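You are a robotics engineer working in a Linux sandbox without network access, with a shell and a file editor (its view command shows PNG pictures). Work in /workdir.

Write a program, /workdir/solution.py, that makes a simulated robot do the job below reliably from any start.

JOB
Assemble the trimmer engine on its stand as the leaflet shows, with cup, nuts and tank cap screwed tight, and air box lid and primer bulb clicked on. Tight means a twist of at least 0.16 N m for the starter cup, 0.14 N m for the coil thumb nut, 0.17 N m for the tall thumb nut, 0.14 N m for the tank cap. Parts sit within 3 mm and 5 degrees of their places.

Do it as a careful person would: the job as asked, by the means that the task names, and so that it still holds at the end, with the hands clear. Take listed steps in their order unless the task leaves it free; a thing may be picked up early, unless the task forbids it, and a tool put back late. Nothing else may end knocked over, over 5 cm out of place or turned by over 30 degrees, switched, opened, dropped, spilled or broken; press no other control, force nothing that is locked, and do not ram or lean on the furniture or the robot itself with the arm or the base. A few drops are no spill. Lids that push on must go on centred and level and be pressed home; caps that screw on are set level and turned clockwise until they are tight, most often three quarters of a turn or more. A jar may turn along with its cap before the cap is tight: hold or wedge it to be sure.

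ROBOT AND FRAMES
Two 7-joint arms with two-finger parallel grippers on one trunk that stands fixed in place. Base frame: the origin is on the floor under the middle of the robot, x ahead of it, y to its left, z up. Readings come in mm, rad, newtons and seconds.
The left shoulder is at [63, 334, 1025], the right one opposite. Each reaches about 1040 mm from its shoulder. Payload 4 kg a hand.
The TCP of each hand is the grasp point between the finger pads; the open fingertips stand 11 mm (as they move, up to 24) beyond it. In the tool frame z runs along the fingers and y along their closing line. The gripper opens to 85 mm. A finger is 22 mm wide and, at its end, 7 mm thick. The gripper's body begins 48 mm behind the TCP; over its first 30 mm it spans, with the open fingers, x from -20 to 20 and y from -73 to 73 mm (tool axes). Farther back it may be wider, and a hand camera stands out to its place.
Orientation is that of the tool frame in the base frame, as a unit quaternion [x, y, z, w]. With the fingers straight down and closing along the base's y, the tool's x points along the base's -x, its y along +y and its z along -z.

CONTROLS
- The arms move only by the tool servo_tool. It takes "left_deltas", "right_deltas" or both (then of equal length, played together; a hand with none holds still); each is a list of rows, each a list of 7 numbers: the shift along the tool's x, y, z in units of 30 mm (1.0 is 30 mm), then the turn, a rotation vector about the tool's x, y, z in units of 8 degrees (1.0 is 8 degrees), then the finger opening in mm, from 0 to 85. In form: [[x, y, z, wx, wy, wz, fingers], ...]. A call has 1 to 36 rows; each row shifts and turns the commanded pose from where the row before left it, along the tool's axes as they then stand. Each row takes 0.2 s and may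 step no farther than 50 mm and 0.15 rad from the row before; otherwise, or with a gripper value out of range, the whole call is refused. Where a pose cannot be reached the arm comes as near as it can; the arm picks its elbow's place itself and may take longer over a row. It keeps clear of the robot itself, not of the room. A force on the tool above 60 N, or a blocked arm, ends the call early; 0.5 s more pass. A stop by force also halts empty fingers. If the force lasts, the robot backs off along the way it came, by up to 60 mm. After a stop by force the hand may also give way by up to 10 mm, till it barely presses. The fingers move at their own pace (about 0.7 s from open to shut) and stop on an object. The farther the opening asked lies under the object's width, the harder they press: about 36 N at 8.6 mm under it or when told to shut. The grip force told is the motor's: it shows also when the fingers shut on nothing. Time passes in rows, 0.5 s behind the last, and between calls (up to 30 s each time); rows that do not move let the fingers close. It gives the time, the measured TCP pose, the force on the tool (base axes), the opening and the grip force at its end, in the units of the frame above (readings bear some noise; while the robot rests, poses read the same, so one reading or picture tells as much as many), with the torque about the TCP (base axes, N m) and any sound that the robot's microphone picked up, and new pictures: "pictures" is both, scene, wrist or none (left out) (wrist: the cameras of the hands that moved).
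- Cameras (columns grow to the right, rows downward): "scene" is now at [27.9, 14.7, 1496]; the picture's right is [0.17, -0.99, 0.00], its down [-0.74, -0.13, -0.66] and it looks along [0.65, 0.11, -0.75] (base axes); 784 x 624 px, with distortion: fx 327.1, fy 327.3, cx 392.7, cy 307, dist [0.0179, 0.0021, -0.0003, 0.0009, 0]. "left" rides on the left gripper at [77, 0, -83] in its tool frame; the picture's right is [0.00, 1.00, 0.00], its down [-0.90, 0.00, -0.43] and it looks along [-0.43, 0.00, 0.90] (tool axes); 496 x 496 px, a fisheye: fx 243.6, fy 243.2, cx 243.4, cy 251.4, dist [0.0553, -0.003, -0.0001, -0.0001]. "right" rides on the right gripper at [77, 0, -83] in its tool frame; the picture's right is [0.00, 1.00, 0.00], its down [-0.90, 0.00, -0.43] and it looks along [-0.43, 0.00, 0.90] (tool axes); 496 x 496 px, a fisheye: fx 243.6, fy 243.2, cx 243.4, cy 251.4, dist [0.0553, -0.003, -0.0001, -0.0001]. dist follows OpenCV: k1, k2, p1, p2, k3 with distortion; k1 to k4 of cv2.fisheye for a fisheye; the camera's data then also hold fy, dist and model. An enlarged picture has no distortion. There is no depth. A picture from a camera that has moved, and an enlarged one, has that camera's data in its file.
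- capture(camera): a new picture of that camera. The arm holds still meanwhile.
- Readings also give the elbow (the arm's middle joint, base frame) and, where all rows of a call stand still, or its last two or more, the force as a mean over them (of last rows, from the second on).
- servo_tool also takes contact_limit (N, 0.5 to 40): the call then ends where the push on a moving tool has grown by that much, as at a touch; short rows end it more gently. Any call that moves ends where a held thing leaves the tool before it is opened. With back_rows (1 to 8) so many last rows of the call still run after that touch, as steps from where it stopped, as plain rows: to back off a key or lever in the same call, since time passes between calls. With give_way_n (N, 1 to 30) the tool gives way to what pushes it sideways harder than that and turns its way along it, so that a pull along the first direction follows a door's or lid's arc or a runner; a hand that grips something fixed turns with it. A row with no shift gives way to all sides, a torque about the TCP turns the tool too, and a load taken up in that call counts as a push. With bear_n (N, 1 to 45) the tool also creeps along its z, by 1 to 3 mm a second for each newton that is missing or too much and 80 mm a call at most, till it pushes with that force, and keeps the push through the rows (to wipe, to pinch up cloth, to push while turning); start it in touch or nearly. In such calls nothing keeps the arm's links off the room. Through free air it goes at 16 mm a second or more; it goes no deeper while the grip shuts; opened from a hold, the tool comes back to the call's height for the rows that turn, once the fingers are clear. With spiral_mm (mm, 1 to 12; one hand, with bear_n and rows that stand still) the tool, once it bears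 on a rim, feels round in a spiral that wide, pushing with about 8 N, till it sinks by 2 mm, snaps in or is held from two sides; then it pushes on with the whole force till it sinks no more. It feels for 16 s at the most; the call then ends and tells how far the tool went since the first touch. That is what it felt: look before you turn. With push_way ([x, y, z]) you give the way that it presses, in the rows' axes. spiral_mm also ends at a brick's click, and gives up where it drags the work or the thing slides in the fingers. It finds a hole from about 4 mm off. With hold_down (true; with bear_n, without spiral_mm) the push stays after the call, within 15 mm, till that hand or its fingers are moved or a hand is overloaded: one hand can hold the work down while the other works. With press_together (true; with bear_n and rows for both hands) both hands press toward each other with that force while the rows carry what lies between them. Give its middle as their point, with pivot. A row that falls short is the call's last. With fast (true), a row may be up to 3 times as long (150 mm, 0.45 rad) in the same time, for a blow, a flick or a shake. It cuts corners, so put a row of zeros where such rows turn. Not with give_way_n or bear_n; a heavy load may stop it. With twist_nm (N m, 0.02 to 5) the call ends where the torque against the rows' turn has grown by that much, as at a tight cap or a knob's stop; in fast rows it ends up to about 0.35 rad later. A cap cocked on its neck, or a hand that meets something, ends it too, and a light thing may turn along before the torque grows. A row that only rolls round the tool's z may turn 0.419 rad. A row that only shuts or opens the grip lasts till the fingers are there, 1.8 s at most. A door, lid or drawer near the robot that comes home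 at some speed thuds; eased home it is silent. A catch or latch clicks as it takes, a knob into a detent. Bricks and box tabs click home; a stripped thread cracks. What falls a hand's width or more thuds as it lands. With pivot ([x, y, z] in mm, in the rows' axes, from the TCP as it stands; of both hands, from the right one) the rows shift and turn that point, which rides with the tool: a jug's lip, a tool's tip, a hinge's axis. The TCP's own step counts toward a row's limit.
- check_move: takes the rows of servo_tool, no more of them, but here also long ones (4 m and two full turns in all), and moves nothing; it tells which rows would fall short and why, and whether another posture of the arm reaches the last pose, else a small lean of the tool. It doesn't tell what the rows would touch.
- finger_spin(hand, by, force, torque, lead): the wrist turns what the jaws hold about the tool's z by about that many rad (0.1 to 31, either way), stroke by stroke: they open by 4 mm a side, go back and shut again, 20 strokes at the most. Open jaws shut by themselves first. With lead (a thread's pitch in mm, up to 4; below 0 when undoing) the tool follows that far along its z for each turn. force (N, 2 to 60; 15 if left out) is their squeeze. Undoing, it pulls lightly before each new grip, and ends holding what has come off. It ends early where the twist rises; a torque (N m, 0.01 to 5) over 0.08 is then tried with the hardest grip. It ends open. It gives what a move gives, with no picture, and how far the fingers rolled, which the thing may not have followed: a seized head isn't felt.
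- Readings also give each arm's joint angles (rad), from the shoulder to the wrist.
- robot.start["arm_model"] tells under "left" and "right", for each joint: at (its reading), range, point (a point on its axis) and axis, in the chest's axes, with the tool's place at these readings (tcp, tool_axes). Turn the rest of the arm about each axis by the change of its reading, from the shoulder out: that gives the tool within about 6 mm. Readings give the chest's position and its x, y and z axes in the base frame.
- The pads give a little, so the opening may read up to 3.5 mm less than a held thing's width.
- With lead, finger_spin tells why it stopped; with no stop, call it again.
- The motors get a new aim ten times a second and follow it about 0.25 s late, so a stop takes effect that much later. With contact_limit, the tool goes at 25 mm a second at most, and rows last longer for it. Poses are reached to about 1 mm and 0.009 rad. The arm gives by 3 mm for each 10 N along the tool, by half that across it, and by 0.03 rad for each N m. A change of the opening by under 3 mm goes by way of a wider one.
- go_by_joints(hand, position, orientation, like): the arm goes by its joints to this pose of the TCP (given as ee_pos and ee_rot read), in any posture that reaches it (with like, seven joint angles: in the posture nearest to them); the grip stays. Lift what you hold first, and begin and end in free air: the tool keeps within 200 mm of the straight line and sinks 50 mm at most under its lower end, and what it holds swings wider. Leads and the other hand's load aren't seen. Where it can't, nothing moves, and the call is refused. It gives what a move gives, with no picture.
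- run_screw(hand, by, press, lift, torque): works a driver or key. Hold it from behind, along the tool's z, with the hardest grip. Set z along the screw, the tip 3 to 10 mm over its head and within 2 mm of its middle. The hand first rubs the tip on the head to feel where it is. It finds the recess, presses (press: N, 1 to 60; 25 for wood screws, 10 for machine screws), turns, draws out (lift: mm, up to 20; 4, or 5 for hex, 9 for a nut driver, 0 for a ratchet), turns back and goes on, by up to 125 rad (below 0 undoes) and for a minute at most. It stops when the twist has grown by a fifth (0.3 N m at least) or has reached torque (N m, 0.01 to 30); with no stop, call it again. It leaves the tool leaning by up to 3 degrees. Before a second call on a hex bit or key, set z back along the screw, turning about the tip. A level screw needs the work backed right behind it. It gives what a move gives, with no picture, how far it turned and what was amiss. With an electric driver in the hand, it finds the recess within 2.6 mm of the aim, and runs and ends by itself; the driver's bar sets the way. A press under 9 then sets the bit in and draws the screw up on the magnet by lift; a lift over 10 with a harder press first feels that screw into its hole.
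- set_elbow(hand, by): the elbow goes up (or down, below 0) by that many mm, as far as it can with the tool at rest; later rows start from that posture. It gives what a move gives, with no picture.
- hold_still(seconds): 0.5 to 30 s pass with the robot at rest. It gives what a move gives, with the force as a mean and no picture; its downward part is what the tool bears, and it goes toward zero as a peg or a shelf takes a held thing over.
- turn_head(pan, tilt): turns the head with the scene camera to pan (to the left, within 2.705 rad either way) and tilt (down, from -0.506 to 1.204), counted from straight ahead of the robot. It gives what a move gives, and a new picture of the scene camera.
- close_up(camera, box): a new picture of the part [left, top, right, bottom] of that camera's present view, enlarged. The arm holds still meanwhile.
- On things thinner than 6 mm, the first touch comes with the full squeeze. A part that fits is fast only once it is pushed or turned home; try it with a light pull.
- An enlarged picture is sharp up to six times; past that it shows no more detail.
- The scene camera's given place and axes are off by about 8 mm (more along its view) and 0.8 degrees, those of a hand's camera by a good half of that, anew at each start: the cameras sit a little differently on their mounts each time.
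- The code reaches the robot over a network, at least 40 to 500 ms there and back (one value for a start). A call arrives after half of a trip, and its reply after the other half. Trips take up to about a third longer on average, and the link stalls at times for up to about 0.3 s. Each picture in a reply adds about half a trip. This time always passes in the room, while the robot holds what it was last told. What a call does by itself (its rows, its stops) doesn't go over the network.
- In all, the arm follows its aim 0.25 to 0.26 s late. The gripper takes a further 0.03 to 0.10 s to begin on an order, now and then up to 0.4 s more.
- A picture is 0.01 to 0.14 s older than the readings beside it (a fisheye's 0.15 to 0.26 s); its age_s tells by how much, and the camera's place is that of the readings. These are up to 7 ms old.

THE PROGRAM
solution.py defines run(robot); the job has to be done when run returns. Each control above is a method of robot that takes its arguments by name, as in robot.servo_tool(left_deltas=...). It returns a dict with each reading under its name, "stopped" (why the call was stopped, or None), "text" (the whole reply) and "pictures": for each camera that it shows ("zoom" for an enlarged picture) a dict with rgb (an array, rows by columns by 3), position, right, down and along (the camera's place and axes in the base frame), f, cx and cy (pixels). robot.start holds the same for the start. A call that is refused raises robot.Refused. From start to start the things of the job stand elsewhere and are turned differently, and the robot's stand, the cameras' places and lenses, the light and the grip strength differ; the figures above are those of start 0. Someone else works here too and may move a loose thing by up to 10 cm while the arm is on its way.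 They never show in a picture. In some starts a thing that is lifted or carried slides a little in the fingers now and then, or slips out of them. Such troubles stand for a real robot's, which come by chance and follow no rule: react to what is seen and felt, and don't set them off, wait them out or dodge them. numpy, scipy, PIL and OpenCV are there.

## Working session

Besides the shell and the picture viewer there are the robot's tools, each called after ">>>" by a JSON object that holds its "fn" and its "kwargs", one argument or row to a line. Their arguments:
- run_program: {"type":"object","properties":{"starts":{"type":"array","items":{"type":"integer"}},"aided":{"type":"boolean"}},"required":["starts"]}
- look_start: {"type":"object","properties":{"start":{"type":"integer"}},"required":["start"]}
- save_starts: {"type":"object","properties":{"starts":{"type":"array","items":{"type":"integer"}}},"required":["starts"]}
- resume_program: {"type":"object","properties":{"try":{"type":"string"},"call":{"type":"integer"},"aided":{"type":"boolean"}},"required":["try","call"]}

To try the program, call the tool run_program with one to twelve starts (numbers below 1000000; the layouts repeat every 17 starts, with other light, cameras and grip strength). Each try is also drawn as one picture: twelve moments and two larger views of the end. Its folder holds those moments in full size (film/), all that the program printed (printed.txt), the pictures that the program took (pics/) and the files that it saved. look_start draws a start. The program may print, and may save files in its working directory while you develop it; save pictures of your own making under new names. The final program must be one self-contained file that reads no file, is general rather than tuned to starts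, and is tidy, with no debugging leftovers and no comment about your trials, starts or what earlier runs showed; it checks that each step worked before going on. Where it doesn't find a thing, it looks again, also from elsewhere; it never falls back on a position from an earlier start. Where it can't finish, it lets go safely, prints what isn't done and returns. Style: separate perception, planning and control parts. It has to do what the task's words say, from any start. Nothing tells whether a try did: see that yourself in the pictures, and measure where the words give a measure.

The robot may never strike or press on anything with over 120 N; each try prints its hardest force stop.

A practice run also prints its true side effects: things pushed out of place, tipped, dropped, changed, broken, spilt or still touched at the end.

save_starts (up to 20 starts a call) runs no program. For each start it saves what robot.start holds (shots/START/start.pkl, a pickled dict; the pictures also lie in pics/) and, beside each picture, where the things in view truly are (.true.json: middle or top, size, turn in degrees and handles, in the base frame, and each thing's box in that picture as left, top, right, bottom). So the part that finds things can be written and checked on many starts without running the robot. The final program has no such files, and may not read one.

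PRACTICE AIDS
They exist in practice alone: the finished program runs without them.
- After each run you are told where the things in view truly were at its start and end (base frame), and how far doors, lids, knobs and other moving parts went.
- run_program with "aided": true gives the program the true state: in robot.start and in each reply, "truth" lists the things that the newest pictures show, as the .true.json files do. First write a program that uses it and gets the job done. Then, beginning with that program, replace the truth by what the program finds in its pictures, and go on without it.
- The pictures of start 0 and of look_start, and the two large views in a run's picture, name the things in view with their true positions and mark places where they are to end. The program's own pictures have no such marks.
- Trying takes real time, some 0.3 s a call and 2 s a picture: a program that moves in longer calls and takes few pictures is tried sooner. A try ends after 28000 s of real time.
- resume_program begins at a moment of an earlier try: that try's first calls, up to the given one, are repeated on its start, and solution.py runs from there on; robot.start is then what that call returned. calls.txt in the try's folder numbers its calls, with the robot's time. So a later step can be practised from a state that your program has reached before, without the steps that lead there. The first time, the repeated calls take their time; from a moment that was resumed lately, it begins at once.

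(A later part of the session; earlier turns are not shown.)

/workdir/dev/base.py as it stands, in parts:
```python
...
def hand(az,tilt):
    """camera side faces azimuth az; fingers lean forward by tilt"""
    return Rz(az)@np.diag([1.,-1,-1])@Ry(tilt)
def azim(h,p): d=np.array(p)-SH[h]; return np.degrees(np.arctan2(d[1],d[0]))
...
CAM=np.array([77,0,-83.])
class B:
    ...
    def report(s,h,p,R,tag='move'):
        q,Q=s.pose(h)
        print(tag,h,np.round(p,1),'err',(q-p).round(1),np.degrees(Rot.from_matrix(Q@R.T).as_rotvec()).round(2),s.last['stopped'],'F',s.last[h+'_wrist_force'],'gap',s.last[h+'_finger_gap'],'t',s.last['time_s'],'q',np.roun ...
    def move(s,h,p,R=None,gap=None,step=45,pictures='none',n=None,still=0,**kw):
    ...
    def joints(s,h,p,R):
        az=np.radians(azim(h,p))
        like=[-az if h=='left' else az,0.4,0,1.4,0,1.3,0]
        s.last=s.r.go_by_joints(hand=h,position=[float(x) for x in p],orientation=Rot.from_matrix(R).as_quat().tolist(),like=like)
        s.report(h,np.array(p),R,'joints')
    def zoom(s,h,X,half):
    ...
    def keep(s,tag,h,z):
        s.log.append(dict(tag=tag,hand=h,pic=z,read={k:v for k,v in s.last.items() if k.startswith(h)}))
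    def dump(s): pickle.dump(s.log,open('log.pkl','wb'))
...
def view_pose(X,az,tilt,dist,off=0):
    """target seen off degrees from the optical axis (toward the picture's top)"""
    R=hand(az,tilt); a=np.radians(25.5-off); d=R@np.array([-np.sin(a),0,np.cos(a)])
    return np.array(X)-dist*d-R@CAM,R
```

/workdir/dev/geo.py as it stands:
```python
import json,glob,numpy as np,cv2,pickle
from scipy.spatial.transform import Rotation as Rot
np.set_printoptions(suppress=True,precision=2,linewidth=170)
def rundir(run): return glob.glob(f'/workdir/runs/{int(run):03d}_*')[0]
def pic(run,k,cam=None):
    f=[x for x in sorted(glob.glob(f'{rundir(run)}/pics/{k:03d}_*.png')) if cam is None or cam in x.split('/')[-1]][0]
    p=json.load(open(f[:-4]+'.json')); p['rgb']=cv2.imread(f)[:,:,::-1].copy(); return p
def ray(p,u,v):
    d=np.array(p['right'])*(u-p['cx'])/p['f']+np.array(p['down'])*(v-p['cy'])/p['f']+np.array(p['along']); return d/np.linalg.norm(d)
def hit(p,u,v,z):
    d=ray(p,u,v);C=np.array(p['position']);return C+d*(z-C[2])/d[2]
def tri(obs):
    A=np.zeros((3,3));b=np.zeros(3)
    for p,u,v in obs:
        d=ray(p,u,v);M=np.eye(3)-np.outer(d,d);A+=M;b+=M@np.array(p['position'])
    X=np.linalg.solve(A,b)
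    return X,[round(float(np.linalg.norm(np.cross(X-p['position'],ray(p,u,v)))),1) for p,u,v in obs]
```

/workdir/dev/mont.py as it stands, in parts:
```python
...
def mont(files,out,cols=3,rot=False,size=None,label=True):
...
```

>>> {"fn": "run_program", "kwargs": {
  "starts": [0]
}}

```text
start 0: the program ran to its end; ended at 94 s after 62 calls; force stops 0; side effects: none; picture: runs/005_start0/film.png
truly, at the start (base frame, mm): finned flywheel middle [601.0, 340.0, 754.0], turned -71.0 degrees; coil spacer middle [579.0, 146.0, 745.0], turned -87.0 degrees; coil spacer middle [609.0, -23.0, 745.0], turned -116.0 degrees; ignition coil middle [540.0, -74.0, 749.0], turned -75.0 degrees; fan cover middle [770.0, 343.0, 771.0], turned -95.0 degrees; pull starter middle [782.0, -135.0, 756.0], turned -82.0 degrees; pleated filter middle [660.0, -91.0, 749.0], turned -95.0 degrees; tank mount middle [623.0, 445.0, 749.0], turned -109.0 degrees; tank mount middle [641.0, 565.0, 749.0], turned -112.0 degrees; fuel tank middle [753.0, 500.0, 773.0], turned -98.0 degrees; starter cup middle [540.0, 243.0, 748.0], turned -104.0 degrees; coil thumb nut middle [516.0, 136.0, 751.0], turned -110.0 degrees; coil thumb nut middle [517.0, 67.0, 751.0], turned -129.0 degrees; tall thumb nut middle [706.0, -309.0, 752.0], turned -94.0 degrees; tall thumb nut middle [891.0, -301.0, 752.0], turned -60.0 degrees; air box lid middle [629.0, -199.0, 750.0], turned -75.0 degrees
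truly, at the end (base frame, mm): finned flywheel middle [601.0, 340.0, 754.0], turned -71.0 degrees; coil spacer middle [579.0, 146.0, 745.0], turned -87.0 degrees; coil spacer middle [609.0, -23.0, 745.0], turned -116.0 degrees; ignition coil middle [540.0, -74.0, 749.0], turned -75.0 degrees; fan cover middle [770.0, 343.0, 771.0], turned -95.0 degrees; pull starter middle [782.0, -135.0, 756.0], turned -82.0 degrees; pleated filter middle [660.0, -91.0, 749.0], turned -95.0 degrees; tank mount middle [623.0, 445.0, 749.0], turned -109.0 degrees; tank mount middle [641.0, 565.0, 749.0], turned -112.0 degrees; fuel tank middle [753.0, 500.0, 773.0], turned -98.0 degrees; starter cup middle [540.0, 243.0, 748.0], turned -104.0 degrees; coil thumb nut middle [516.0, 136.0, 751.0], turned -110.0 degrees; coil thumb nut middle [517.0, 67.0, 751.0], turned -129.0 degrees; tall thumb nut middle [706.0, -309.0, 752.0], turned -94.0 degrees; tall thumb nut middle [891.0, -301.0, 752.0], turned -60.0 degrees; air box lid middle [629.0, -199.0, 750.0], turned -75.0 degrees
0.5  0.5  0.1] [-0.32 -0.17 -0.  ] None F [0.0, 0.4, 0.0] gap 85.2 t 31.4 q [ 0.2  0.7 -0.2  1.4  0.2  0.6 -0.1] reach 564
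move left [685.  110.7 932.2] err [ 0.2  0.  -0. ] [-0.32 -0.17 -0.  ] None F [0.3, -0.8, 0.1] gap 85.2 t 33.0 q [ 0.2  0.7 -0.2  1.4  0.2  0.6 -0.1] reach 564
move left [684.4 110.2 932.2] err [-0.3  0.   0.2] [ 0.14  0.35 -0.04] None F [0.7, -0.1, -0.5] gap 85.2 t 34.5 q [ 0.2  0.7 -0.2  1.4  0.2  0.7 -0.1] reach 563
move left [684.4 110.2 912.2] err [-0.2 -0.1 -0.7] [ 0.17 -0.14 -0.02] None F [0.1, 0.4, 0.3] gap 85.2 t 36.1 q [ 0.2  0.7 -0.2  1.4  0.2  0.6 -0.1] reach 557
move left [684.4 110.2 912.2] err [-0.2 -0.1 -0.7] [ 0.17 -0.14 -0.02] None F [0.1, 0.5, -0.7] gap 85.2 t 37.6 q [ 0.2  0.7 -0.2  1.4  0.2  0.6 -0.1] reach 557
move left [684.4 110.2 932.2] err [0.2 0.4 0.6] [-0.25  0.19  0.01] None F [0.7, 1.4, -0.2] gap 85.2 t 39.2 q [ 0.2  0.7 -0.2  1.4  0.2  0.7 -0.1] reach 563
skip left -20 0 746.4408517418885
move left [630.8 129.6 915.2] err [-0.4 -0.2  0.3] [-0.04  0.26 -0.25] None F [-0.2, 0.4, -0.3] gap 85.2 t 44.0 q [ 0.4  0.5  0.1  2.1  0.2 -0.4 -0.2] reach 379
move left [690.   78.  932.2] err [ 0.1  0.6 -0.2] [ 0.04 -0.19  0.12] None F [0.2, 0.4, 0.0] gap 85.2 t 49.7 q [ 0.9  1.   0.9  1.  -0.4  1.2 -1. ] reach 655
move left [709.3 131.1 932.2] err [ 1.  -0.3  0.6] [ 0.25 -0.32  0.47] None F [0.0, -0.2, 0.5] gap 85.2 t 56.5 q [ 0.1  0.9 -0.1  0.9 -0.4  1.2  1.4] reach 658
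skip left 80 5 728.071725039219
move left [711.2  88.6 926. ] err [-0.6 -0.6  0.2] [-0.15  0.21 -0.14] None F [0.8, -0.3, 1.2] gap 85.2 t 61.4 q [ 0.3  1.1  0.   0.3 -0.1  1.7  1.6] reach 726
skip left -20 -15 857.4002663345183
move left [ 350.  520. 1050.] err [ 1.8  1.5 -0.8] [-0.07  0.    0.02] None F [-0.1, 0.4, 0.0] gap 85.2 t 68.9 q [ 0.  -0.   0.6  1.9  0.   1.1  0.1] reach 441
move right [688.3  80.3 932.2] err [ 0.7 -1.3 -1.3] [-0.02  0.28  0.2 ] None F [0.2, 0.6, -0.4] gap 85.3 t 73.7 q [ 0.4  0.9 -0.5  1.   0.5  0.9 -0.2] reach 647
move right [641.6  47.6 915.2] err [-1.2  1.5  1.6] [ 0.05  0.05 -0.17] None F [-0.4, 0.1, -0.6] gap 85.3 t 78.7 q [ 0.7  0.7  0.2  1.8  0.6 -0.2 -0.7] reach 465
move right [663.2 117.8 924.6] err [-0.7  0.2 -1.4] [-0.03 -0.36 -0.04] None F [0.2, 0.4, 0.1] gap 85.3 t 84.2 q [ 1.   1.1  0.5  0.8  0.1  1.1 -1.2] reach 687
move right [715.   43.9 924.6] err [-0.4 -0.2  1.9] [-0.1   0.13  0.13] None F [0.7, 0.7, 0.2] gap 85.3 t 90.9 q [ 0.1  1.2 -0.8  0.6  0.1  1.2  1.2] reach 701
skip right 35 10 763.1800463903705
```

```bash
cd /workdir; head -11 runs/005_start0/printed.txt | cut -c1-150; python3 - <<'E'
import sys; sys.path.insert(0,'/workdir/dev')
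from geo import *; from mont import mont
L=pickle.load(open(rundir(5)+'/log.pkl','rb'))
for i,e in enumerate(L):
    if e['tag']=='wide':
        h=e['hand'];p=e['pic'];R=Rot.from_quat(e['read'][h+'_ee_rot']).as_matrix()
        print(i,h,R.T@(p['position']-np.array(e['read'][h+'_ee_pos'])),(np.array([p['right'],p['down'],p['along']])@R).round(4).tolist())
mont([e['pic']['rgb'][:,:,::-1] for e in L[1:5]+L[9:11]],'/workdir/dev/m.png',3)
E
```

```text
joints right [ 330 -560 1050] err [ 0.2 -0.1 -0.2] [-0.06 -0.11 -0.03] None F [0.3, -0.6, 0.0] gap 85.3 t 7.7 q [-0.7  0.   0.   1.9 -0.   1.1  0. ] r
joints left [ 350  520 1050] err [-0.2 -0.2 -0.3] [0.01 0.14 0.03] None F [-0.2, -0.7, 0.5] gap 85.2 t 16.2 q [-0.4 -0.   0.2  1.9 -0.   1.1  0.1] rea
move left [684.4 110.2 932.2] err [ 1.4 -2.1  0.4] [ 0.32 -0.05 -0.11] None F [-0.5, 0.1, 0.0] gap 85.2 t 21.5 q [ 0.2  0.7 -0.2  1.4  0.2  0.7 -0.1] 
move left [684.4 110.2 932.2] err [-0.3  1.4  0.9] [-0.23 -0.3   0.03] None F [-0.7, 0.2, 0.2] gap 85.2 t 22.6 q [ 0.2  0.7 -0.2  1.4  0.2  0.6 -0.1] 
move left [684.4 110.2 932.2] err [ 0.2  0.3 -0.7] [-0.37  0.32  0.09] None F [0.4, -0.2, -0.6] gap 85.2 t 23.9 q [ 0.2  0.7 -0.2  1.4  0.2  0.7 -0.1]
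move left [684.4 110.2 932.2] err [-0.7 -0.2  1.1] [ 0.3  -0.05  0.  ] None F [-0.1, 0.1, 0.8] gap 85.2 t 25.0 q [ 0.2  0.7 -0.2  1.4  0.2  0.7 -0.1] 
zero left [684.4 110.2 932.2] err [-0.7 -0.3  0.9] [ 0.3  -0.05  0.  ] None F [-0.5, -1.1, 0.9] gap 85.2 t 26.1 q [ 0.2  0.7 -0.2  1.4  0.2  0.7 -0.1]
zero left [684.4 110.2 932.2] err [-0.7 -0.3  1. ] [ 0.3  -0.05  0.  ] None F [0.0, 0.1, 0.0] gap 85.2 t 27.2 q [ 0.2  0.7 -0.2  1.4  0.2  0.7 -0.1] r
zero left [684.4 110.2 932.2] err [-0.7 -0.3  0.9] [ 0.3  -0.05  0.  ] None F [-0.7, 0.6, -0.6] gap 85.2 t 28.3 q [ 0.2  0.7 -0.2  1.4  0.2  0.7 -0.1]
move left [684.7 110.2 932.2] err [ 0.  -0.3 -0.3] [ 0.3  -0.05  0.  ] None F [-0.5, 0.0, 0.1] gap 85.2 t 29.9 q [ 0.2  0.7 -0.2  1.4  0.2  0.7 -0.1] 
move left [685.  110.2 932.2] err [-0.5  0.5  0.1] [-0.32 -0.17 -0.  ] None F [0.0, 0.4, 0.0] gap 85.2 t 31.4 q [ 0.2  0.7 -0.2  1.4  0.2  0.6 -0.1] r
1 left [ 76.08   0.1  -83.64] [[0.0008, 1.0, 0.0006], [-0.902, 0.0009, -0.4318], [-0.4316, -0.0001, 0.902]]
5 left [ 76.8    0.21 -83.71] [[0.001, 1.0, 0.0015], [-0.9015, 0.0015, -0.4327], [-0.4326, -0.001, 0.9016]]
9 left [ 76.53  -0.93 -83.48] [[0.0011, 1.0, 0.0003], [-0.9027, 0.0012, -0.4304], [-0.4304, 0.0002, 0.9027]]
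13 left [ 76.77   0.84 -83.61] [[0.0018, 1.0001, -0.0013], [-0.9025, 0.0012, -0.4308], [-0.4307, 0.002, 0.9025]]
17 left [ 77.22   0.78 -83.33] [[0.0025, 1.0001, -0.0015], [-0.9024, 0.0016, -0.4308], [-0.4307, 0.0024, 0.9025]]
21 right [ 76.96   0.56 -83.22] [[-0.0007, 1.0, 0.0007], [-0.9033, -0.0003, -0.4289], [-0.4289, -0.001, 0.9033]]
25 right [ 77.17   0.   -82.58] [[-0.0008, 1.0, 0.0002], [-0.9021, -0.0006, -0.4315], [-0.4315, -0.0005, 0.9021]]
29 right [ 77.39  -0.14 -83.15] [[0.0009, 0.9999, 0.0004], [-0.9018, 0.001, -0.432], [-0.432, 0.0001, 0.9019]]
33 right [ 77.37  -0.02 -82.95] [[0.0013, 1.0, 0.0008], [-0.9026, 0.0015, -0.4306], [-0.4306, -0.0002, 0.9026]]
```

View /workdir/dev/m.png

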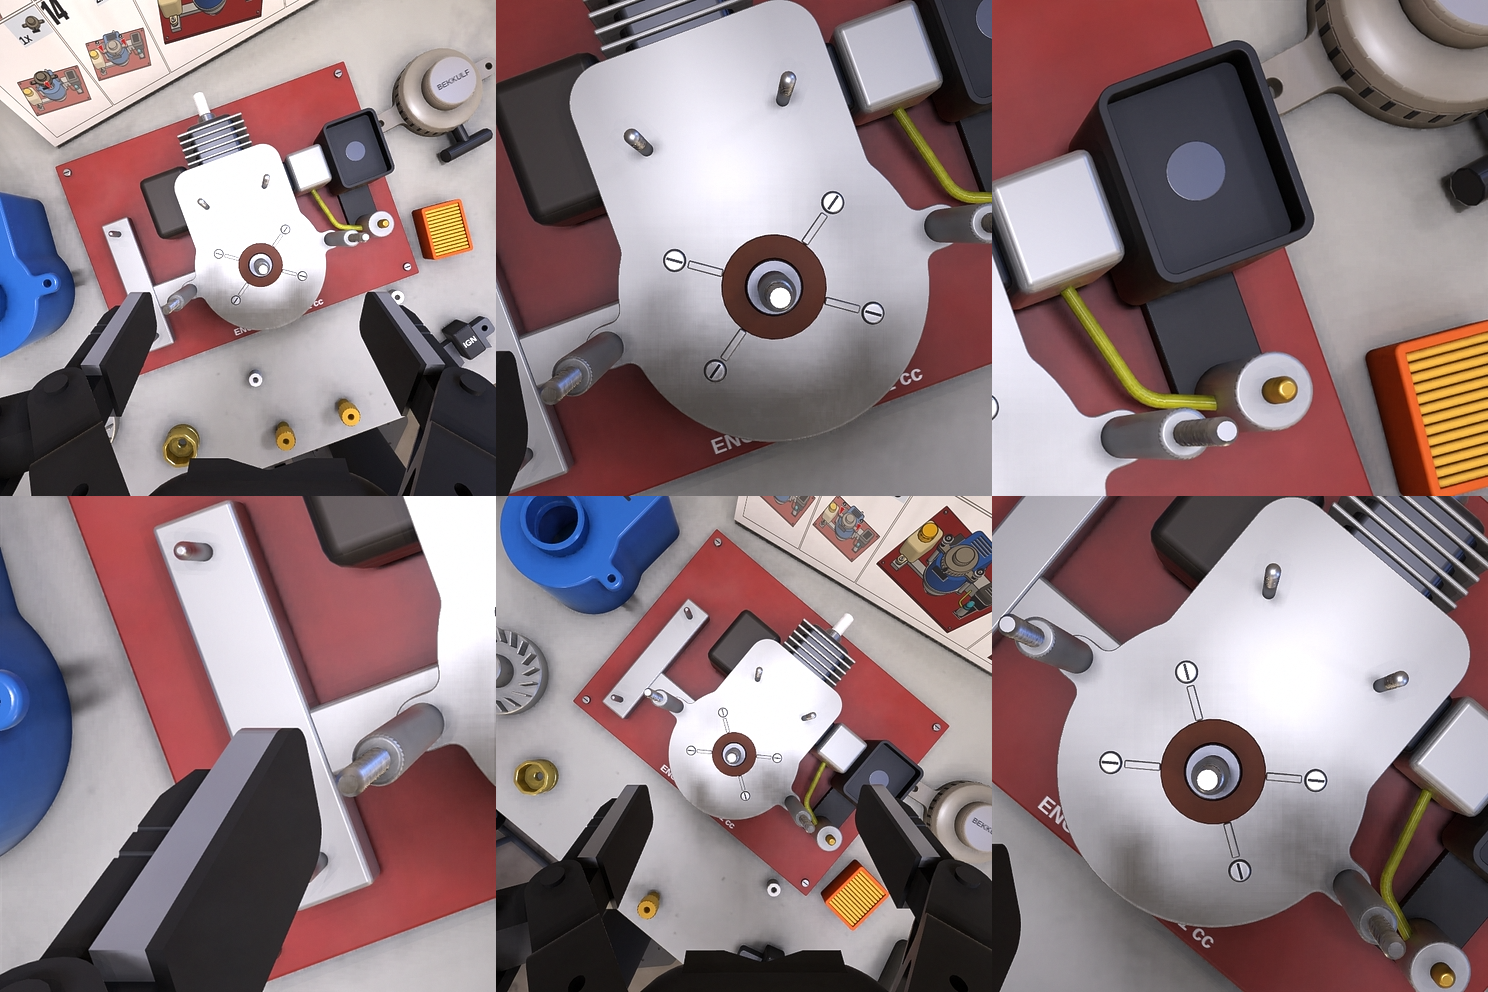

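```bash
mkdir -p /workdir/dev/src; cd /workdir/dev; cat > src/a_geometry.py <<'E'
import math
from dataclasses import dataclass, field

import cv2
import numpy as np
from scipy.optimize import least_squares
from scipy.spatial.transform import Rotation

# ======================================================================
# Geometry: poses are 4x4 matrices, lengths are in mm, angles in degrees
# ======================================================================

UP = np.array([0.0, 0.0, 1.0])


def frame(position=(0, 0, 0), rotation=None):
    pose = np.eye(4)
    pose[:3, 3] = position
    if rotation is not None:
        pose[:3, :3] = rotation
    return pose


def shift(x=0.0, y=0.0, z=0.0):
    return frame((x, y, z))


def turn(axis, degrees):
    return frame(rotation=Rotation.from_euler(axis, degrees, degrees=True).as_matrix())


def twist(six):
    """Pose from a shift and a rotation vector in degrees."""
    return frame(six[:3], Rotation.from_rotvec(np.radians(six[3:])).as_matrix())


def untwist(pose):
    return np.r_[pose[:3, 3], np.degrees(Rotation.from_matrix(pose[:3, :3]).as_rotvec())]


def inverse(pose):
    return frame(-pose[:3, :3].T @ pose[:3, 3], pose[:3, :3].T)


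def apply(pose, points):
    return np.asarray(points, float) @ pose[:3, :3].T + pose[:3, 3]


def unit(vectors):
    return vectors / np.maximum(np.linalg.norm(vectors, axis=-1, keepdims=True), 1e-9)


def wrap(degrees, period=360.0):
    return (degrees + period / 2) % period - period / 2


def heading(pose):
    return math.degrees(math.atan2(pose[1, 0], pose[0, 0]))


def lean(pose):
    """Angle between a pose's z axis and the vertical."""
    return math.degrees(math.acos(np.clip(pose[2, 2], -1, 1)))


def flat(x, y, z, yaw=0.0):
    return shift(x, y, z) @ turn('z', yaw)


class Slab:
    """An upright box with rounded corners; a cylinder or cone when the corners take it all.

    `edges` names the outlines that show in pictures: t(op), b(ottom) and the s(ides).
    A slab that is a `hole` is cut out of the shape it belongs to.
    """

    def __init__(self, length, width, corner, bottom, top, at=(0, 0), taper=0.0,
                 edges='tbs', hole=False, pose=None):
        self.core = np.array([length / 2 - corner, width / 2 - corner])
        self.corner, self.bottom, self.top, self.taper = corner, bottom, top, taper
        self.edges, self.hole = edges, hole
        self.pose = (np.eye(4) if pose is None else pose) @ shift(*at)
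        self.back = inverse(self.pose)

    def radius(self, z):
        return self.corner - self.taper * np.clip((z - self.bottom) / (self.top - self.bottom), 0, 1)

    def distance(self, points):
        """Signed distance of points from the surface."""
        local = apply(self.back, points)
        beyond = np.abs(local[..., :2]) - self.core
        z = local[..., 2]
        side = (np.linalg.norm(np.maximum(beyond, 0), axis=-1)
                + np.minimum(beyond.max(axis=-1), 0) - self.radius(z))
        ends = np.maximum(self.bottom - z, z - self.top)
        return np.hypot(np.maximum(side, 0), np.maximum(ends, 0)) + np.minimum(np.maximum(side, ends), 0)

    def outline(self, z, spacing):
        """Points and tangents round the slab at a height."""
        radius = self.radius(z)
        per_corner = int(np.clip(round(self.corner * math.pi / 2 / spacing), 1 if self.core.any() else 5, 14))
        points, normals = [], []
        signs = np.array([(1, 1), (-1, 1), (-1, -1), (1, -1), (1, 1)])
        for k in range(4):
            angles = (k + (np.arange(per_corner) + 0.5) / per_corner) * math.pi / 2
            arc = np.c_[np.cos(angles), np.sin(angles)]
            count = min(round(2 * self.core[k % 2] / spacing), 24)
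            share = (np.arange(count)[:, None] + 0.5) / max(count, 1)
            out = np.tile([-math.sin(k * math.pi / 2), math.cos(k * math.pi / 2)], (count, 1))
            points += [signs[k] * self.core + radius * arc,
                       (signs[k] * (1 - share) + signs[k + 1] * share) * self.core + radius * out]
            normals += [arc, out]
        points, normals = np.vstack(points), np.vstack(normals)
        tangents = np.c_[-normals[:, 1], normals[:, 0], np.zeros(len(normals))]
        return apply(self.pose, np.c_[points, np.full(len(points), z)]), tangents @ self.pose[:3, :3].T

    def flanks(self, eye, spacing):
        """Points and tangents of the two lines where the side turns away from an eye."""
        eye = apply(self.back, eye)
        count = int(np.clip(round((self.top - self.bottom) / spacing), 1, 10))
        z = self.bottom + (self.top - self.bottom) * (np.arange(count) + 0.5) / count
        slope = self.taper / (self.top - self.bottom)
        points, tangents = [], []
        for side in (1, -1):
            centre = np.zeros(2)
            for _ in range(3):
                way = eye[:2] - centre
                cosine = (self.corner - slope * (eye[2] - self.bottom)) / max(np.hypot(*way), 1e-6)
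                angle = math.atan2(way[1], way[0]) + side * math.acos(np.clip(cosine, -1, 1))
                normal = np.array([math.cos(angle), math.sin(angle)])
                centre = np.sign(normal) * self.core
            points.append(np.c_[centre + self.radius(z)[:, None] * normal, z])
            tangents.append(np.tile(np.r_[-slope * normal, 1] * (abs(cosine) < 0.97), (count, 1)))
        return apply(self.pose, np.vstack(points)), unit(np.vstack(tangents)) @ self.pose[:3, :3].T


def rod(diameter, bottom, top, **options):
    return Slab(diameter, diameter, diameter / 2, bottom, top, **options)


def bore(diameter, bottom, top, **options):
    return rod(diameter, bottom, top, **{'edges': 't', 'hole': True, **options})


class Shape:
    """A solid made of slabs, with the edges by which it is seen."""

    def __init__(self, *slabs, spacing=2.5):
        self.slabs, self.spacing = slabs, spacing
        self.solids = [s for s in slabs if not s.hole]
        self.holes = [s for s in slabs if s.hole]
        rims = [(s, *s.outline(z, spacing)) for s in slabs
                for name, z in (('t', s.top), ('b', s.bottom)) if name in s.edges]
        self.rim_points = np.vstack([np.zeros((0, 3))] + [r[1] for r in rims])
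        self.rim_tangents = np.vstack([np.zeros((0, 3))] + [r[2] for r in rims])
        self.rim_free = np.concatenate([np.zeros(0, bool)] + [self._free(s, p) for s, p, _ in rims])
        self.skin = np.vstack([s.outline(z, 6.0)[0] for s in self.solids for z in (s.bottom, s.top)])
        low, high = self.skin.min(axis=0), self.skin.max(axis=0)
        self.middle = (low + high) / 2
        self.size = float(np.linalg.norm(self.skin - self.middle, axis=1).max())

    def _free(self, slab, points):
        """Which of a slab's edge points are not merged into other slabs."""
        others = [s for s in (self.holes if slab.hole else self.solids) if s is not slab]
        free = np.ones(len(points), bool)
        for other in others:
            inside = other.distance(points + 0.3 * (other.pose[:3, 2] * np.sign(
                (other.top + other.bottom) / 2 - apply(other.back, points)[:, 2:])))
            free &= inside > -0.2
        return free

    def distance(self, points, hollow=True):
        distance = np.min([s.distance(points) for s in self.solids], axis=0)
        for hole in self.holes if hollow else ():
            distance = np.maximum(distance, 0.25 - hole.distance(points))
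        return distance

    def contour(self, eye):
        """All edge points and tangents as seen from an eye, and which of them are real edges."""
        flanks = [(s, *s.flanks(eye, self.spacing)) for s in self.solids if 's' in s.edges]
        points = np.vstack([self.rim_points] + [f[1] for f in flanks])
        tangents = np.vstack([self.rim_tangents] + [f[2] for f in flanks])
        real = np.concatenate([self.rim_free] + [self._free(s, p) & t.any(axis=1) for s, p, t in flanks])
        return points, tangents, real

    def hides(self, points, eye, margin=-0.15):
        """Which points this shape hides from an eye; both are given in the shape's frame."""
        ways = unit(eye - points)
        nearest = ((self.middle - points) * ways).sum(axis=1)
        miss = np.linalg.norm(points + nearest[:, None] * ways - self.middle, axis=1)
        half = np.sqrt(np.maximum((self.size + abs(margin)) ** 2 - miss ** 2, 0))
        gone, end = np.maximum(nearest - half, 0.6), np.minimum(nearest + half, np.linalg.norm(eye - points, axis=1))
        hidden = np.zeros(len(points), bool)
        open_ = np.flatnonzero(gone < end)
        while len(open_):
            room = self.distance(points[open_] + gone[open_, None] * ways[open_]) - margin
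            hidden[open_] = room < 0
            gone[open_] += np.maximum(room, 0.6)
            open_ = open_[(room >= 0) & (gone[open_] < end[open_])]
        return hidden
E
cat > src/c_view.py <<'E'


class View:
    """A picture without distortion and the pose of its camera (x right, y down, z along)."""

    def __init__(self, picture, pose):
        self.rgb, self.pose = picture['rgb'], pose
        self.focal, self.centre = picture['f'], np.array([picture['cx'], picture['cy']])
        self.size = np.array(self.rgb.shape[1::-1])
        self.tone = cv2.GaussianBlur(np.sqrt(self.rgb.astype(np.float32) + 4) * 16, (0, 0), 0.9)

    @property
    def eye(self):
        return self.pose[:3, 3]

    def project(self, points, pose=None):
        local = apply(inverse(self.pose if pose is None else pose), points)
        return self.centre + self.focal * local[..., :2] / np.maximum(local[..., 2:], 1e-3)

    def rays(self, pixels):
        pixels = np.asarray(pixels, float)
        local = np.concatenate([(pixels - self.centre) / self.focal, np.ones_like(pixels[..., :1])], axis=-1)
        return local @ self.pose[:3, :3].T

    def on_level(self, pixels, z):
        """Where the rays of pixels meet a level plane."""
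        rays = self.rays(pixels)
        return self.eye + rays * (z - self.eye[2]) / rays[..., 2:]

    def scale(self, point):
        """Pixels for each mm at a point."""
        return self.focal / apply(inverse(self.pose), point)[2]

    def shows(self, pixels, border=3):
        return np.all((pixels > border) & (pixels < self.size - 1 - border), axis=-1)

    def normals(self, points, tangents):
        along = unit(self.project(points + 0.1 * tangents) - self.project(points))
        return np.c_[-along[:, 1], along[:, 0]]

    def edges_near(self, pixels, normals, reach, least=2.2):
        """For each pixel, the offset along its normal to the likeliest edge, and that edge's strength."""
        steps = np.arange(-math.ceil(reach) - 2, math.ceil(reach) + 2.1, 0.5)
        along = np.c_[normals[:, 1], -normals[:, 0]]
        profile = 0
        for aside in (-1.5, 0, 1.5):
            spots = ((pixels + aside * along)[:, None] + steps[:, None] * normals[:, None]).astype(np.float32)
            profile += cv2.remap(self.tone, spots[..., 0], spots[..., 1], cv2.INTER_CUBIC,
                                 borderMode=cv2.BORDER_REPLICATE) / 3
        slope = np.linalg.norm(profile[:, 2:] - profile[:, :-2], axis=-1) / math.sqrt(3)
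        before, here, after, steps = slope[:, :-2], slope[:, 1:-1], slope[:, 2:], steps[2:-2]
        merit = np.where((here >= before) & (here > after) & (here > least),
                         np.sqrt(here) * np.exp(-0.5 * (steps / (0.7 * reach)) ** 2), 0)
        best = np.arange(len(pixels)), merit.argmax(axis=1)
        bend = np.minimum(before[best] - 2 * here[best] + after[best], -1e-6)
        offset = steps[best[1]] + 0.25 * np.clip((before[best] - after[best]) / bend, -1, 1)
        return offset, np.where(merit[best] > 0, here[best], 0)
E
cat > offline.py <<'E'
import sys,pickle,glob,json
sys.path.insert(0,'/workdir/dev')
from geo import rundir
from mont import mont
for f in ('a_geometry','c_view'): exec(open(f'/workdir/dev/src/{f}.py').read())
np.set_printoptions(suppress=True,precision=2,linewidth=170)
def campose(p):
    return frame(p['position'],Rotation.from_matrix(np.array([p['right'],p['down'],p['along']],float).T).as_matrix())
MOUNT=shift(77,0,-83)@turn('y',-25.5)@turn('z',90)
def toolpose(e):
    h=e['hand'];return frame(e['read'][h+'_ee_pos'],Rotation.from_quat(e['read'][h+'_ee_rot']).as_matrix())
def fingers(gap):
    tip=11+13*math.sqrt(max(0,1-(gap/85)**2))
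    return Shape(*[Slab(22,9,1,tip-40,tip,at=(0,s*(gap/2+4))) for s in (1,-1)],*[Slab(40,45,1,-70,tip-36,at=(0,s*(gap/2+16))) for s in (1,-1)],Slab(70,100,5,-150,-52,at=(0,0)))
def visible(v,shape,pose,occ=()):
    eye=apply(inverse(pose),v.eye)
    P,T,ok=shape.contour(eye)
    W=apply(pose,P); ok=ok&v.shows(v.project(W))
    i=np.flatnonzero(ok); ok[i]=~shape.hides(P[i],eye)
    for s,p in occ:
        i=np.flatnonzero(ok); ok[i]=~s.hides(apply(inverse(p),W[i]),apply(inverse(p),v.eye),1.5)
    return W,T@pose[:3,:3].T,ok
def draw(v,items,occ=(),k=1,im=None):
    if im is None: im=cv2.resize(v.rgb[:,:,::-1],None,fx=k,fy=k,interpolation=cv2.INTER_CUBIC)
    for shape,pose in items:
        W,T,ok=visible(v,shape,pose,occ)
        for u in v.project(W[ok]): cv2.circle(im,tuple(np.round(((u+0.5)*k-0.5)*16).astype(int)),16,(0,255,0),-1,cv2.LINE_AA,4)
    return im
def bundle(entries,build,par,free,reaches=(8,5,3,2,2),prior={},show=True,occ_of=None):
    """entries: dicts with view; build(par,entries)-> list of (camera pose, shape, pose) per entry"""
    par={k:np.atleast_1d(np.array(v,float)) for k,v in par.items()}
    def unpack(x):
        q=dict(par);i=0
        for k in free: n=len(par[k]);q[k]=x[i:i+n];i+=n
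        return {k:(v if len(v)>1 else float(v[0])) for k,v in q.items()}
    x=np.concatenate([par[k] for k in free]); x0=x.copy()
    sig=np.concatenate([np.broadcast_to(prior.get(k,10.0),par[k].shape) for k in free])
    for reach in reaches:
        obs=[];built=build(unpack(x),entries)
        for e,(cam,shape,pose) in zip(entries,built):
            v=e['view'];v.pose=cam
            occ=[(fingers(e['read'][e['hand']+'_finger_gap']),toolpose(e))] if e['hand']!='scene' else []
            W,T,ok=visible(v,shape,pose,occ)
            i=np.flatnonzero(ok)
            if len(i)==0: obs.append(None);continue
            u=v.project(W[i]);n=v.normals(W[i],T[i]);off,st=v.edges_near(u,n,reach)
            g=st>0; obs.append((i[g],(u+off[:,None]*n)[g],n[g],np.minimum(st[g]/10,1)**.5))
        for it in range(2):
            counts=[len(s.contour(apply(inverse(p),c[:3,3]))[0]) for c,s,p in build(unpack(x),entries)]
            if it and counts!=c0: break
            c0=counts
            def res(x,split=False):
                out=[]
                for e,o,c,(cam,shape,pose) in zip(entries,obs,c0,build(unpack(x),entries)):
                    if o is None: out.append(np.zeros(0));continue
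                    P=shape.contour(apply(inverse(pose),cam[:3,3]))[0]
                    if len(P)!=c: return None
                    out.append(((e['view'].project(apply(pose,P[o[0]]),cam)-o[1])*o[2]).sum(1))
                return out if split else np.concatenate(out)
            r=res(x);w0=np.concatenate([o[3] for o in obs if o is not None])
            J=np.zeros((len(r),len(x)))
            for j in range(len(x)):
                for d in (1e-3,-1e-3):
                    y=x.copy();y[j]+=d;rj=res(y)
                    if rj is not None: J[:,j]=(rj-r)/d;break
            dx=np.zeros(len(x))
            for _ in range(8):
                w=w0/np.sqrt(1+((r+J@dx)/(0.3*reach))**2)
                A=np.vstack([J*w[:,None],np.diag(1/sig)]);dx=np.linalg.lstsq(A,-np.r_[r*w,(x-x0)/sig],rcond=None)[0]
            rr=r+J@dx;x=x+dx
            break
    if show: print('n',len(rr),'median|r| %.3f'%np.median(np.abs(rr)),'p80 %.2f'%np.percentile(np.abs(rr),80))
    q=unpack(x)
    for e,(cam,shape,pose) in zip(entries,build(q,entries)): e['view'].pose=cam;e['item']=(shape,pose)
    return q
def load(run):
    L=pickle.load(open(rundir(run)+'/log.pkl','rb'))
    for e in L: e['cam']=campose(e['pic']);e['view']=View(e['pic'],e['cam'])
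    return L
def ortho(v,pose,z,x0,x1,y0,y1,k):
    """top view: x up, y left"""
    X,Y=np.meshgrid(np.arange(x1,x0,-1/k),np.arange(y1,y0,-1/k),indexing='ij')
    u=v.project(apply(pose,np.dstack([X,Y,0*X+z]))).astype(np.float32)
    return cv2.remap(v.rgb[:,:,::-1],u[...,0],u[...,1],cv2.INTER_CUBIC)
E
cat > cal1.py <<'E'
from offline import *
L=[e for e in load(5) if e['tag'] in('wide','deck','box','rail')]
v=L[0]['view']
print([v.on_level(u,748) for u in ((345,61),(57,165),(419,272))])
v=L[1]['view']
for u in ((278,287),(330,287),(337,203),(178,260),(377,313),(219,370)): print(v.on_level(u,801))
E
python3 cal1.py
```

```text
[array([864.18, -63.2 , 748.  ]), array([864.53, 261.07, 748.  ]), array([626.38, -62.31, 748.  ])]
[696.02  95.49 801.  ]
[689.48  77.49 801.  ]
[717.68  64.56 801.  ]
[717.92 126.67 801.  ]
[674.54  64.45 801.  ]
[674.67 126.36 801.  ]
```

```bash
cd /workdir/dev; cat > cal1.py <<'E'
from offline import *
L=[e for e in load(5) if e['tag'] in('wide','deck','box','rail')]
def stand(q):
    return Shape(Slab(q['pl'],q['pw'],0.5,0,q['pz'],at=(q['px'],q['py']),edges='t'),
      rod(q['ring'],q['dz']-1,q['dz']+0.5,edges='t'),
      *[rod(q['sd'],q['dz']-1,q['dz']+0.7,at=(a*q['sx'],b*q['sy']),edges='t') for a in (1,-1) for b in (1,-1)],
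      *[rod(q['pd'],0,q['pz']+0.7,at=(q['px']+a*q['kx'],q['py']+b*q['ky']),edges='t') for a in (1,-1) for b in (1,-1)],
      rod(112,q['dz']-6,q['dz']-1.1,edges=''),Slab(90,92,10,0,q['dz']-1.1,at=(45,0),edges=''),Slab(70,60,5,0,50,at=(50,-125),edges=''),rod(14,0,105,edges=''),spacing=4)
base=dict(pl=238,pw=324,pz=8,px=49,py=3,ring=38,dz=61,sd=8,sx=21.7,sy=31,pd=8,kx=109,ky=152,S=[696,96,0],z=740,left=[0]*6,right=[0]*6)
for hyp in ('cam','tool','mix'):
    def build(q,E):
        s=stand(q);P=flat(q['S'][0],q['S'][1],q['z'],q['S'][2])
        def c(e):
            if hyp=='cam': return e['cam']
            if hyp=='tool': return toolpose(e)@MOUNT
            t=toolpose(e)@MOUNT; t[:3,:3]=e['cam'][:3,:3]; return t
        return [(c(e)@twist(q[e['hand']]),s,P) for e in E]
    q=bundle(L,build,base,['S','left','right'],(14,10,8),prior=dict(left=[4,4,4,.6,.6,.6],right=[4,4,4,.6,.6,.6]),show=False)
    q=bundle(L,build,q,list(base),(8,5,3,2,2),prior=dict(left=[4,4,4,.6,.6,.6],right=[4,4,4,.6,.6,.6]))
    print(hyp,{k:np.round(v,2).tolist() for k,v in q.items()})
    pickle.dump(q,open(f'cal5_{hyp}.pkl','wb'))
    if hyp=='cam': mont([draw(e['view'],[e['item']]) for e in (L[0],L[1],L[4],L[5],L[20],L[21])],'m.png')
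E
time python3 cal1.py
```

```text
n 3726 median|r| 0.389 p80 0.84
cam {'pl': 237.4, 'pw': 323.02, 'pz': 7.31, 'px': 48.11, 'py': 5.18, 'ring': 38.24, 'dz': 60.74, 'sd': 7.64, 'sx': 21.44, 'sy': 31.02, 'pd': 7.01, 'kx': 108.43, 'ky': 151.53, 'S': [693.94, 100.32, 0.12], 'z': 739.05, 'left': [-3.31, 3.53, 3.74, -0.14, -0.05, 0.07], 'right': [1.69, -1.1, -1.53, -0.16, -0.01, -0.02]}
n 3782 median|r| 0.382 p80 0.73
tool {'pl': 238.4, 'pw': 324.64, 'pz': 7.9, 'px': 48.27, 'py': 4.95, 'ring': 38.54, 'dz': 60.57, 'sd': 7.65, 'sx': 21.77, 'sy': 31.37, 'pd': 7.1, 'kx': 108.81, 'ky': 152.27, 'S': [694.65, 100.0, -0.01], 'z': 739.48, 'left': [-3.58, 3.28, 0.9, -0.22, 0.04, 0.14], 'right': [2.12, -1.43, -3.6, -0.11, 0.04, 0.12]}
n 3823 median|r| 0.357 p80 0.77
mix {'pl': 237.02, 'pw': 322.71, 'pz': 7.23, 'px': 48.05, 'py': 5.08, 'ring': 38.15, 'dz': 60.52, 'sd': 7.57, 'sx': 21.86, 'sy': 30.75, 'pd': 7.07, 'kx': 108.22, 'ky': 151.29, 'S': [694.65, 100.38, 0.05], 'z': 738.75, 'left': [-3.32, 3.66, 4.08, -0.14, -0.07, 0.15], 'right': [1.7, -1.22, -0.43, -0.08, 0.06, 0.05]}
real	1m30.091s
user	1m29.522s
sys	0m0.441s
```

```bash
cd /workdir/dev; cat > cal2.py <<'E'
from offline import *
src=open('cal1.py').read()
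exec(src[:src.index('base=')])
for hyp in ('cam','tool'):
    q=pickle.load(open(f'cal5_{hyp}.pkl','rb'));s=stand(q);P=flat(q['S'][0],q['S'][1],q['z'],q['S'][2])
    for k in range(0,len(L),4):
        def build(r,E): return [((e['cam'] if hyp=='cam' else toolpose(e)@MOUNT)@twist(q[e['hand']]),s,P@shift(0,0,61)@twist(r['d'])@shift(0,0,-61)) for e in E]
        r=bundle(L[k:k+4],build,dict(d=[0]*6),['d'],(5,3,2,2),show=True)
        e=L[k];print('   ',hyp,e['hand'],r['d'],'cam-tool',e['cam'][:3,3]-(toolpose(e)@MOUNT)[:3,3])
E
time python3 cal2.py | paste - -
```

```text
n 395 median|r| 0.178 p80 0.63	    cam left [-0.07  0.02 -0.04  0.01 -0.05 -0.02] cam-tool [-1.07  0.29  0.19]
n 421 median|r| 0.328 p80 0.78	    cam left [ 0.15 -0.01 -0.12 -0.03 -0.   -0.01] cam-tool [-0.7   0.04  0.31]
n 440 median|r| 0.276 p80 0.59	    cam left [-0.3  -0.03 -0.06  0.03  0.05 -0.04] cam-tool [-1.09  0.31  0.23]
n 345 median|r| 0.240 p80 0.69	    cam left [-0.18  0.03  0.09 -0.01  0.01 -0.03] cam-tool [-0.91  0.31  0.45]
n 427 median|r| 0.265 p80 0.64	    cam left [-0.15 -0.1   0.12  0.01  0.11  0.03] cam-tool [-0.8   0.09  0.35]
n 453 median|r| 0.301 p80 0.66	    cam right [ 0.3  -0.08  0.62 -0.07  0.08  0.02] cam-tool [ 0.22 -0.54  0.18]
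n 490 median|r| 0.309 p80 0.73	    cam right [ 0.27  0.04  0.24 -0.08  0.12  0.06] cam-tool [ 0.36  0.25 -0.14]
n 427 median|r| 0.231 p80 0.68	    cam right [ 0.39  0.56  0.64 -0.04  0.17  0.01] cam-tool [0.27 0.05 0.35]
n 400 median|r| 0.262 p80 0.69	    cam right [ 0.39 -0.55  0.5  -0.04 -0.04  0.01] cam-tool [-0.02  0.33  0.17]
n 401 median|r| 0.186 p80 0.56	    tool left [ 0.24 -0.13  0.16  0.01 -0.1  -0.  ] cam-tool [-1.07  0.29  0.19]
n 422 median|r| 0.368 p80 0.76	    tool left [ 0.08 -0.09 -0.15  0.03 -0.03 -0.04] cam-tool [-0.7   0.04  0.31]
n 436 median|r| 0.237 p80 0.55	    tool left [-0.28 -0.08 -0.1   0.03 -0.03 -0.04] cam-tool [-1.09  0.31  0.23]
n 344 median|r| 0.249 p80 0.64	    tool left [ 0.07  0.19 -0.15  0.13 -0.16 -0.  ] cam-tool [-0.91  0.31  0.45]
n 424 median|r| 0.286 p80 0.66	    tool left [-0.03 -0.15  0.02  0.04  0.01 -0.  ] cam-tool [-0.8   0.09  0.35]
n 445 median|r| 0.300 p80 0.66	    tool right [-0.23  0.18 -0.16 -0.09 -0.    0.02] cam-tool [ 0.22 -0.54  0.18]
n 490 median|r| 0.323 p80 0.77	    tool right [ 0.11  0.01  0.25 -0.07  0.06  0.1 ] cam-tool [ 0.36  0.25 -0.14]
n 427 median|r| 0.242 p80 0.63	    tool right [-0.17  0.01 -0.05  0.01 -0.02 -0.02] cam-tool [0.27 0.05 0.35]
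n 400 median|r| 0.244 p80 0.65	    tool right [ 0.22  0.06 -0.07  0.05 -0.08 -0.11] cam-tool [-0.02  0.33  0.17]
real	0m18.714s
user	0m18.074s
sys	0m0.344s
```

```bash
cd /workdir; cat >> dev/base.py <<'E'
def via(b,h,p,az,tilt,cur):
    """move with az interpolated"""
    az0,t0=cur; p0,R0=b.pose(h); n=int(max(2,np.ceil(abs(az-az0)/7+abs(tilt-t0)/7),np.linalg.norm(p-p0)/45))
    rows=[]
    for i in range(1,n+1):
        s=i/n;R=hand(az0+(az-az0)*s,t0+(tilt-t0)*s);pp=b.pose(h)[0]*(1-s)+p*s
        rows.append([float(x) for x in (*(R0.T@(pp-p0)/30),*(np.degrees(Rot.from_matrix(R0.T@R).as_rotvec())/8),b.gap[h])]);p0,R0=pp,R
    rows+=[[0,0,0,0,0,0,b.gap[h]]]*2
    while rows:
        b.last=b.r.servo_tool(**{h+'_deltas':rows[:36]},pictures='none');rows=rows[36:]
    e=np.linalg.norm(b.pose(h)[0]-p)
    if e>4 or b.last['stopped']: b.report(h,p,hand(az,tilt))
    cur[:]=az,tilt
E
cat dev/base.py > solution.py; cat >> solution.py <<'E'
def run(robot):
    b=B(robot)
    b.joints('right',[330,-560,1050],hand(-40,10))
    b.joints('left',[350,520,1050],hand(30,10))
    S=np.array([715,99,800.])
    p,R=view_pose(S,-20,25,240)
    b.move('left',p,R)
    for d in [[0.2,0,0]]*8+[[0,0.2,0]]*8+[[0,0,0.2]]*6+[[0,0,3]]*5+[[0,-0.5,0]]*4:
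        b.last=robot.servo_tool(left_deltas=[[d[0]/30,d[1]/30,d[2]/30,0,0,0,85]],pictures='none')
        p=p+R@d; q,Q=b.pose('left'); print('step',d,R.T@(q-p),np.degrees(Rot.from_matrix(R.T@Q).as_rotvec()))
    cur={'left':[-20,25],'right':[-40,10]}
    parts={'left':[('nut',516,136,751,12),('spacer',579,146,745,10),('cup',540,243,748,22),('flywheel',601,340,754,48),('mount',623,445,749,13),('cap',614,506,748,24),('tank',753,500,773,72),('cover',770,343,771,90)],
      'right':[('bulb',505,-185,750,22),('coil',540,-74,749,40),('filter',660,-91,749,36),('lid',629,-199,750,44),('tall',706,-309,752,15),('starter',782,-135,756,80)]}
    for h in parts:
        for name,x,y,z,rad in parts[h]:
            X=np.array([x,y,z],float);a0=azim(h,X)
            for da,tilt,dist in ((0,25,215),(-90,-15,215),(-150,-28,260),(150,-20,240),(80,-10,230)):
                for _ in range(8):
                    p,R=view_pose(X,a0+da,tilt,dist+(rad>60)*45,8)
                    if reach(h,p,R)<722: break
                    da+=np.sign(da)*8 if abs(da)<150 else 0
                if reach(h,p,R)>=722 or p[2]<850 or (p+R@CAM)[2]<880: print('skip',name,da,p,reach(h,p,R)); continue
                if abs(p[0]-730)<150 and abs(p[1]-99)<150 and p[2]<910: print('skip stand',name,da,p); continue
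                via(b,h,p,a0+da,tilt,cur[h])
                b.keep(name,h,b.zoom(h,X,rad*1.15+8))
        via(b,h,b.pose(h)[0]+[0,0,60],0,25,cur[h])
        p,R=view_pose(S,0,25,250); via(b,h,p,0,25,cur[h])
        for az,t in ((0,25),(30,45),(-30,40)):
            p,R=view_pose(S,az,t,250); via(b,h,p,az,t,cur[h])
            b.keep('wide',h,b.zoom(h,S,190)); b.keep('deck',h,b.zoom(h,[715,99,810],85))
        if h=='left': via(b,h,np.array([350,520,1050]),30,10,cur[h])
    b.dump()
E
```

```text
(no output)
```

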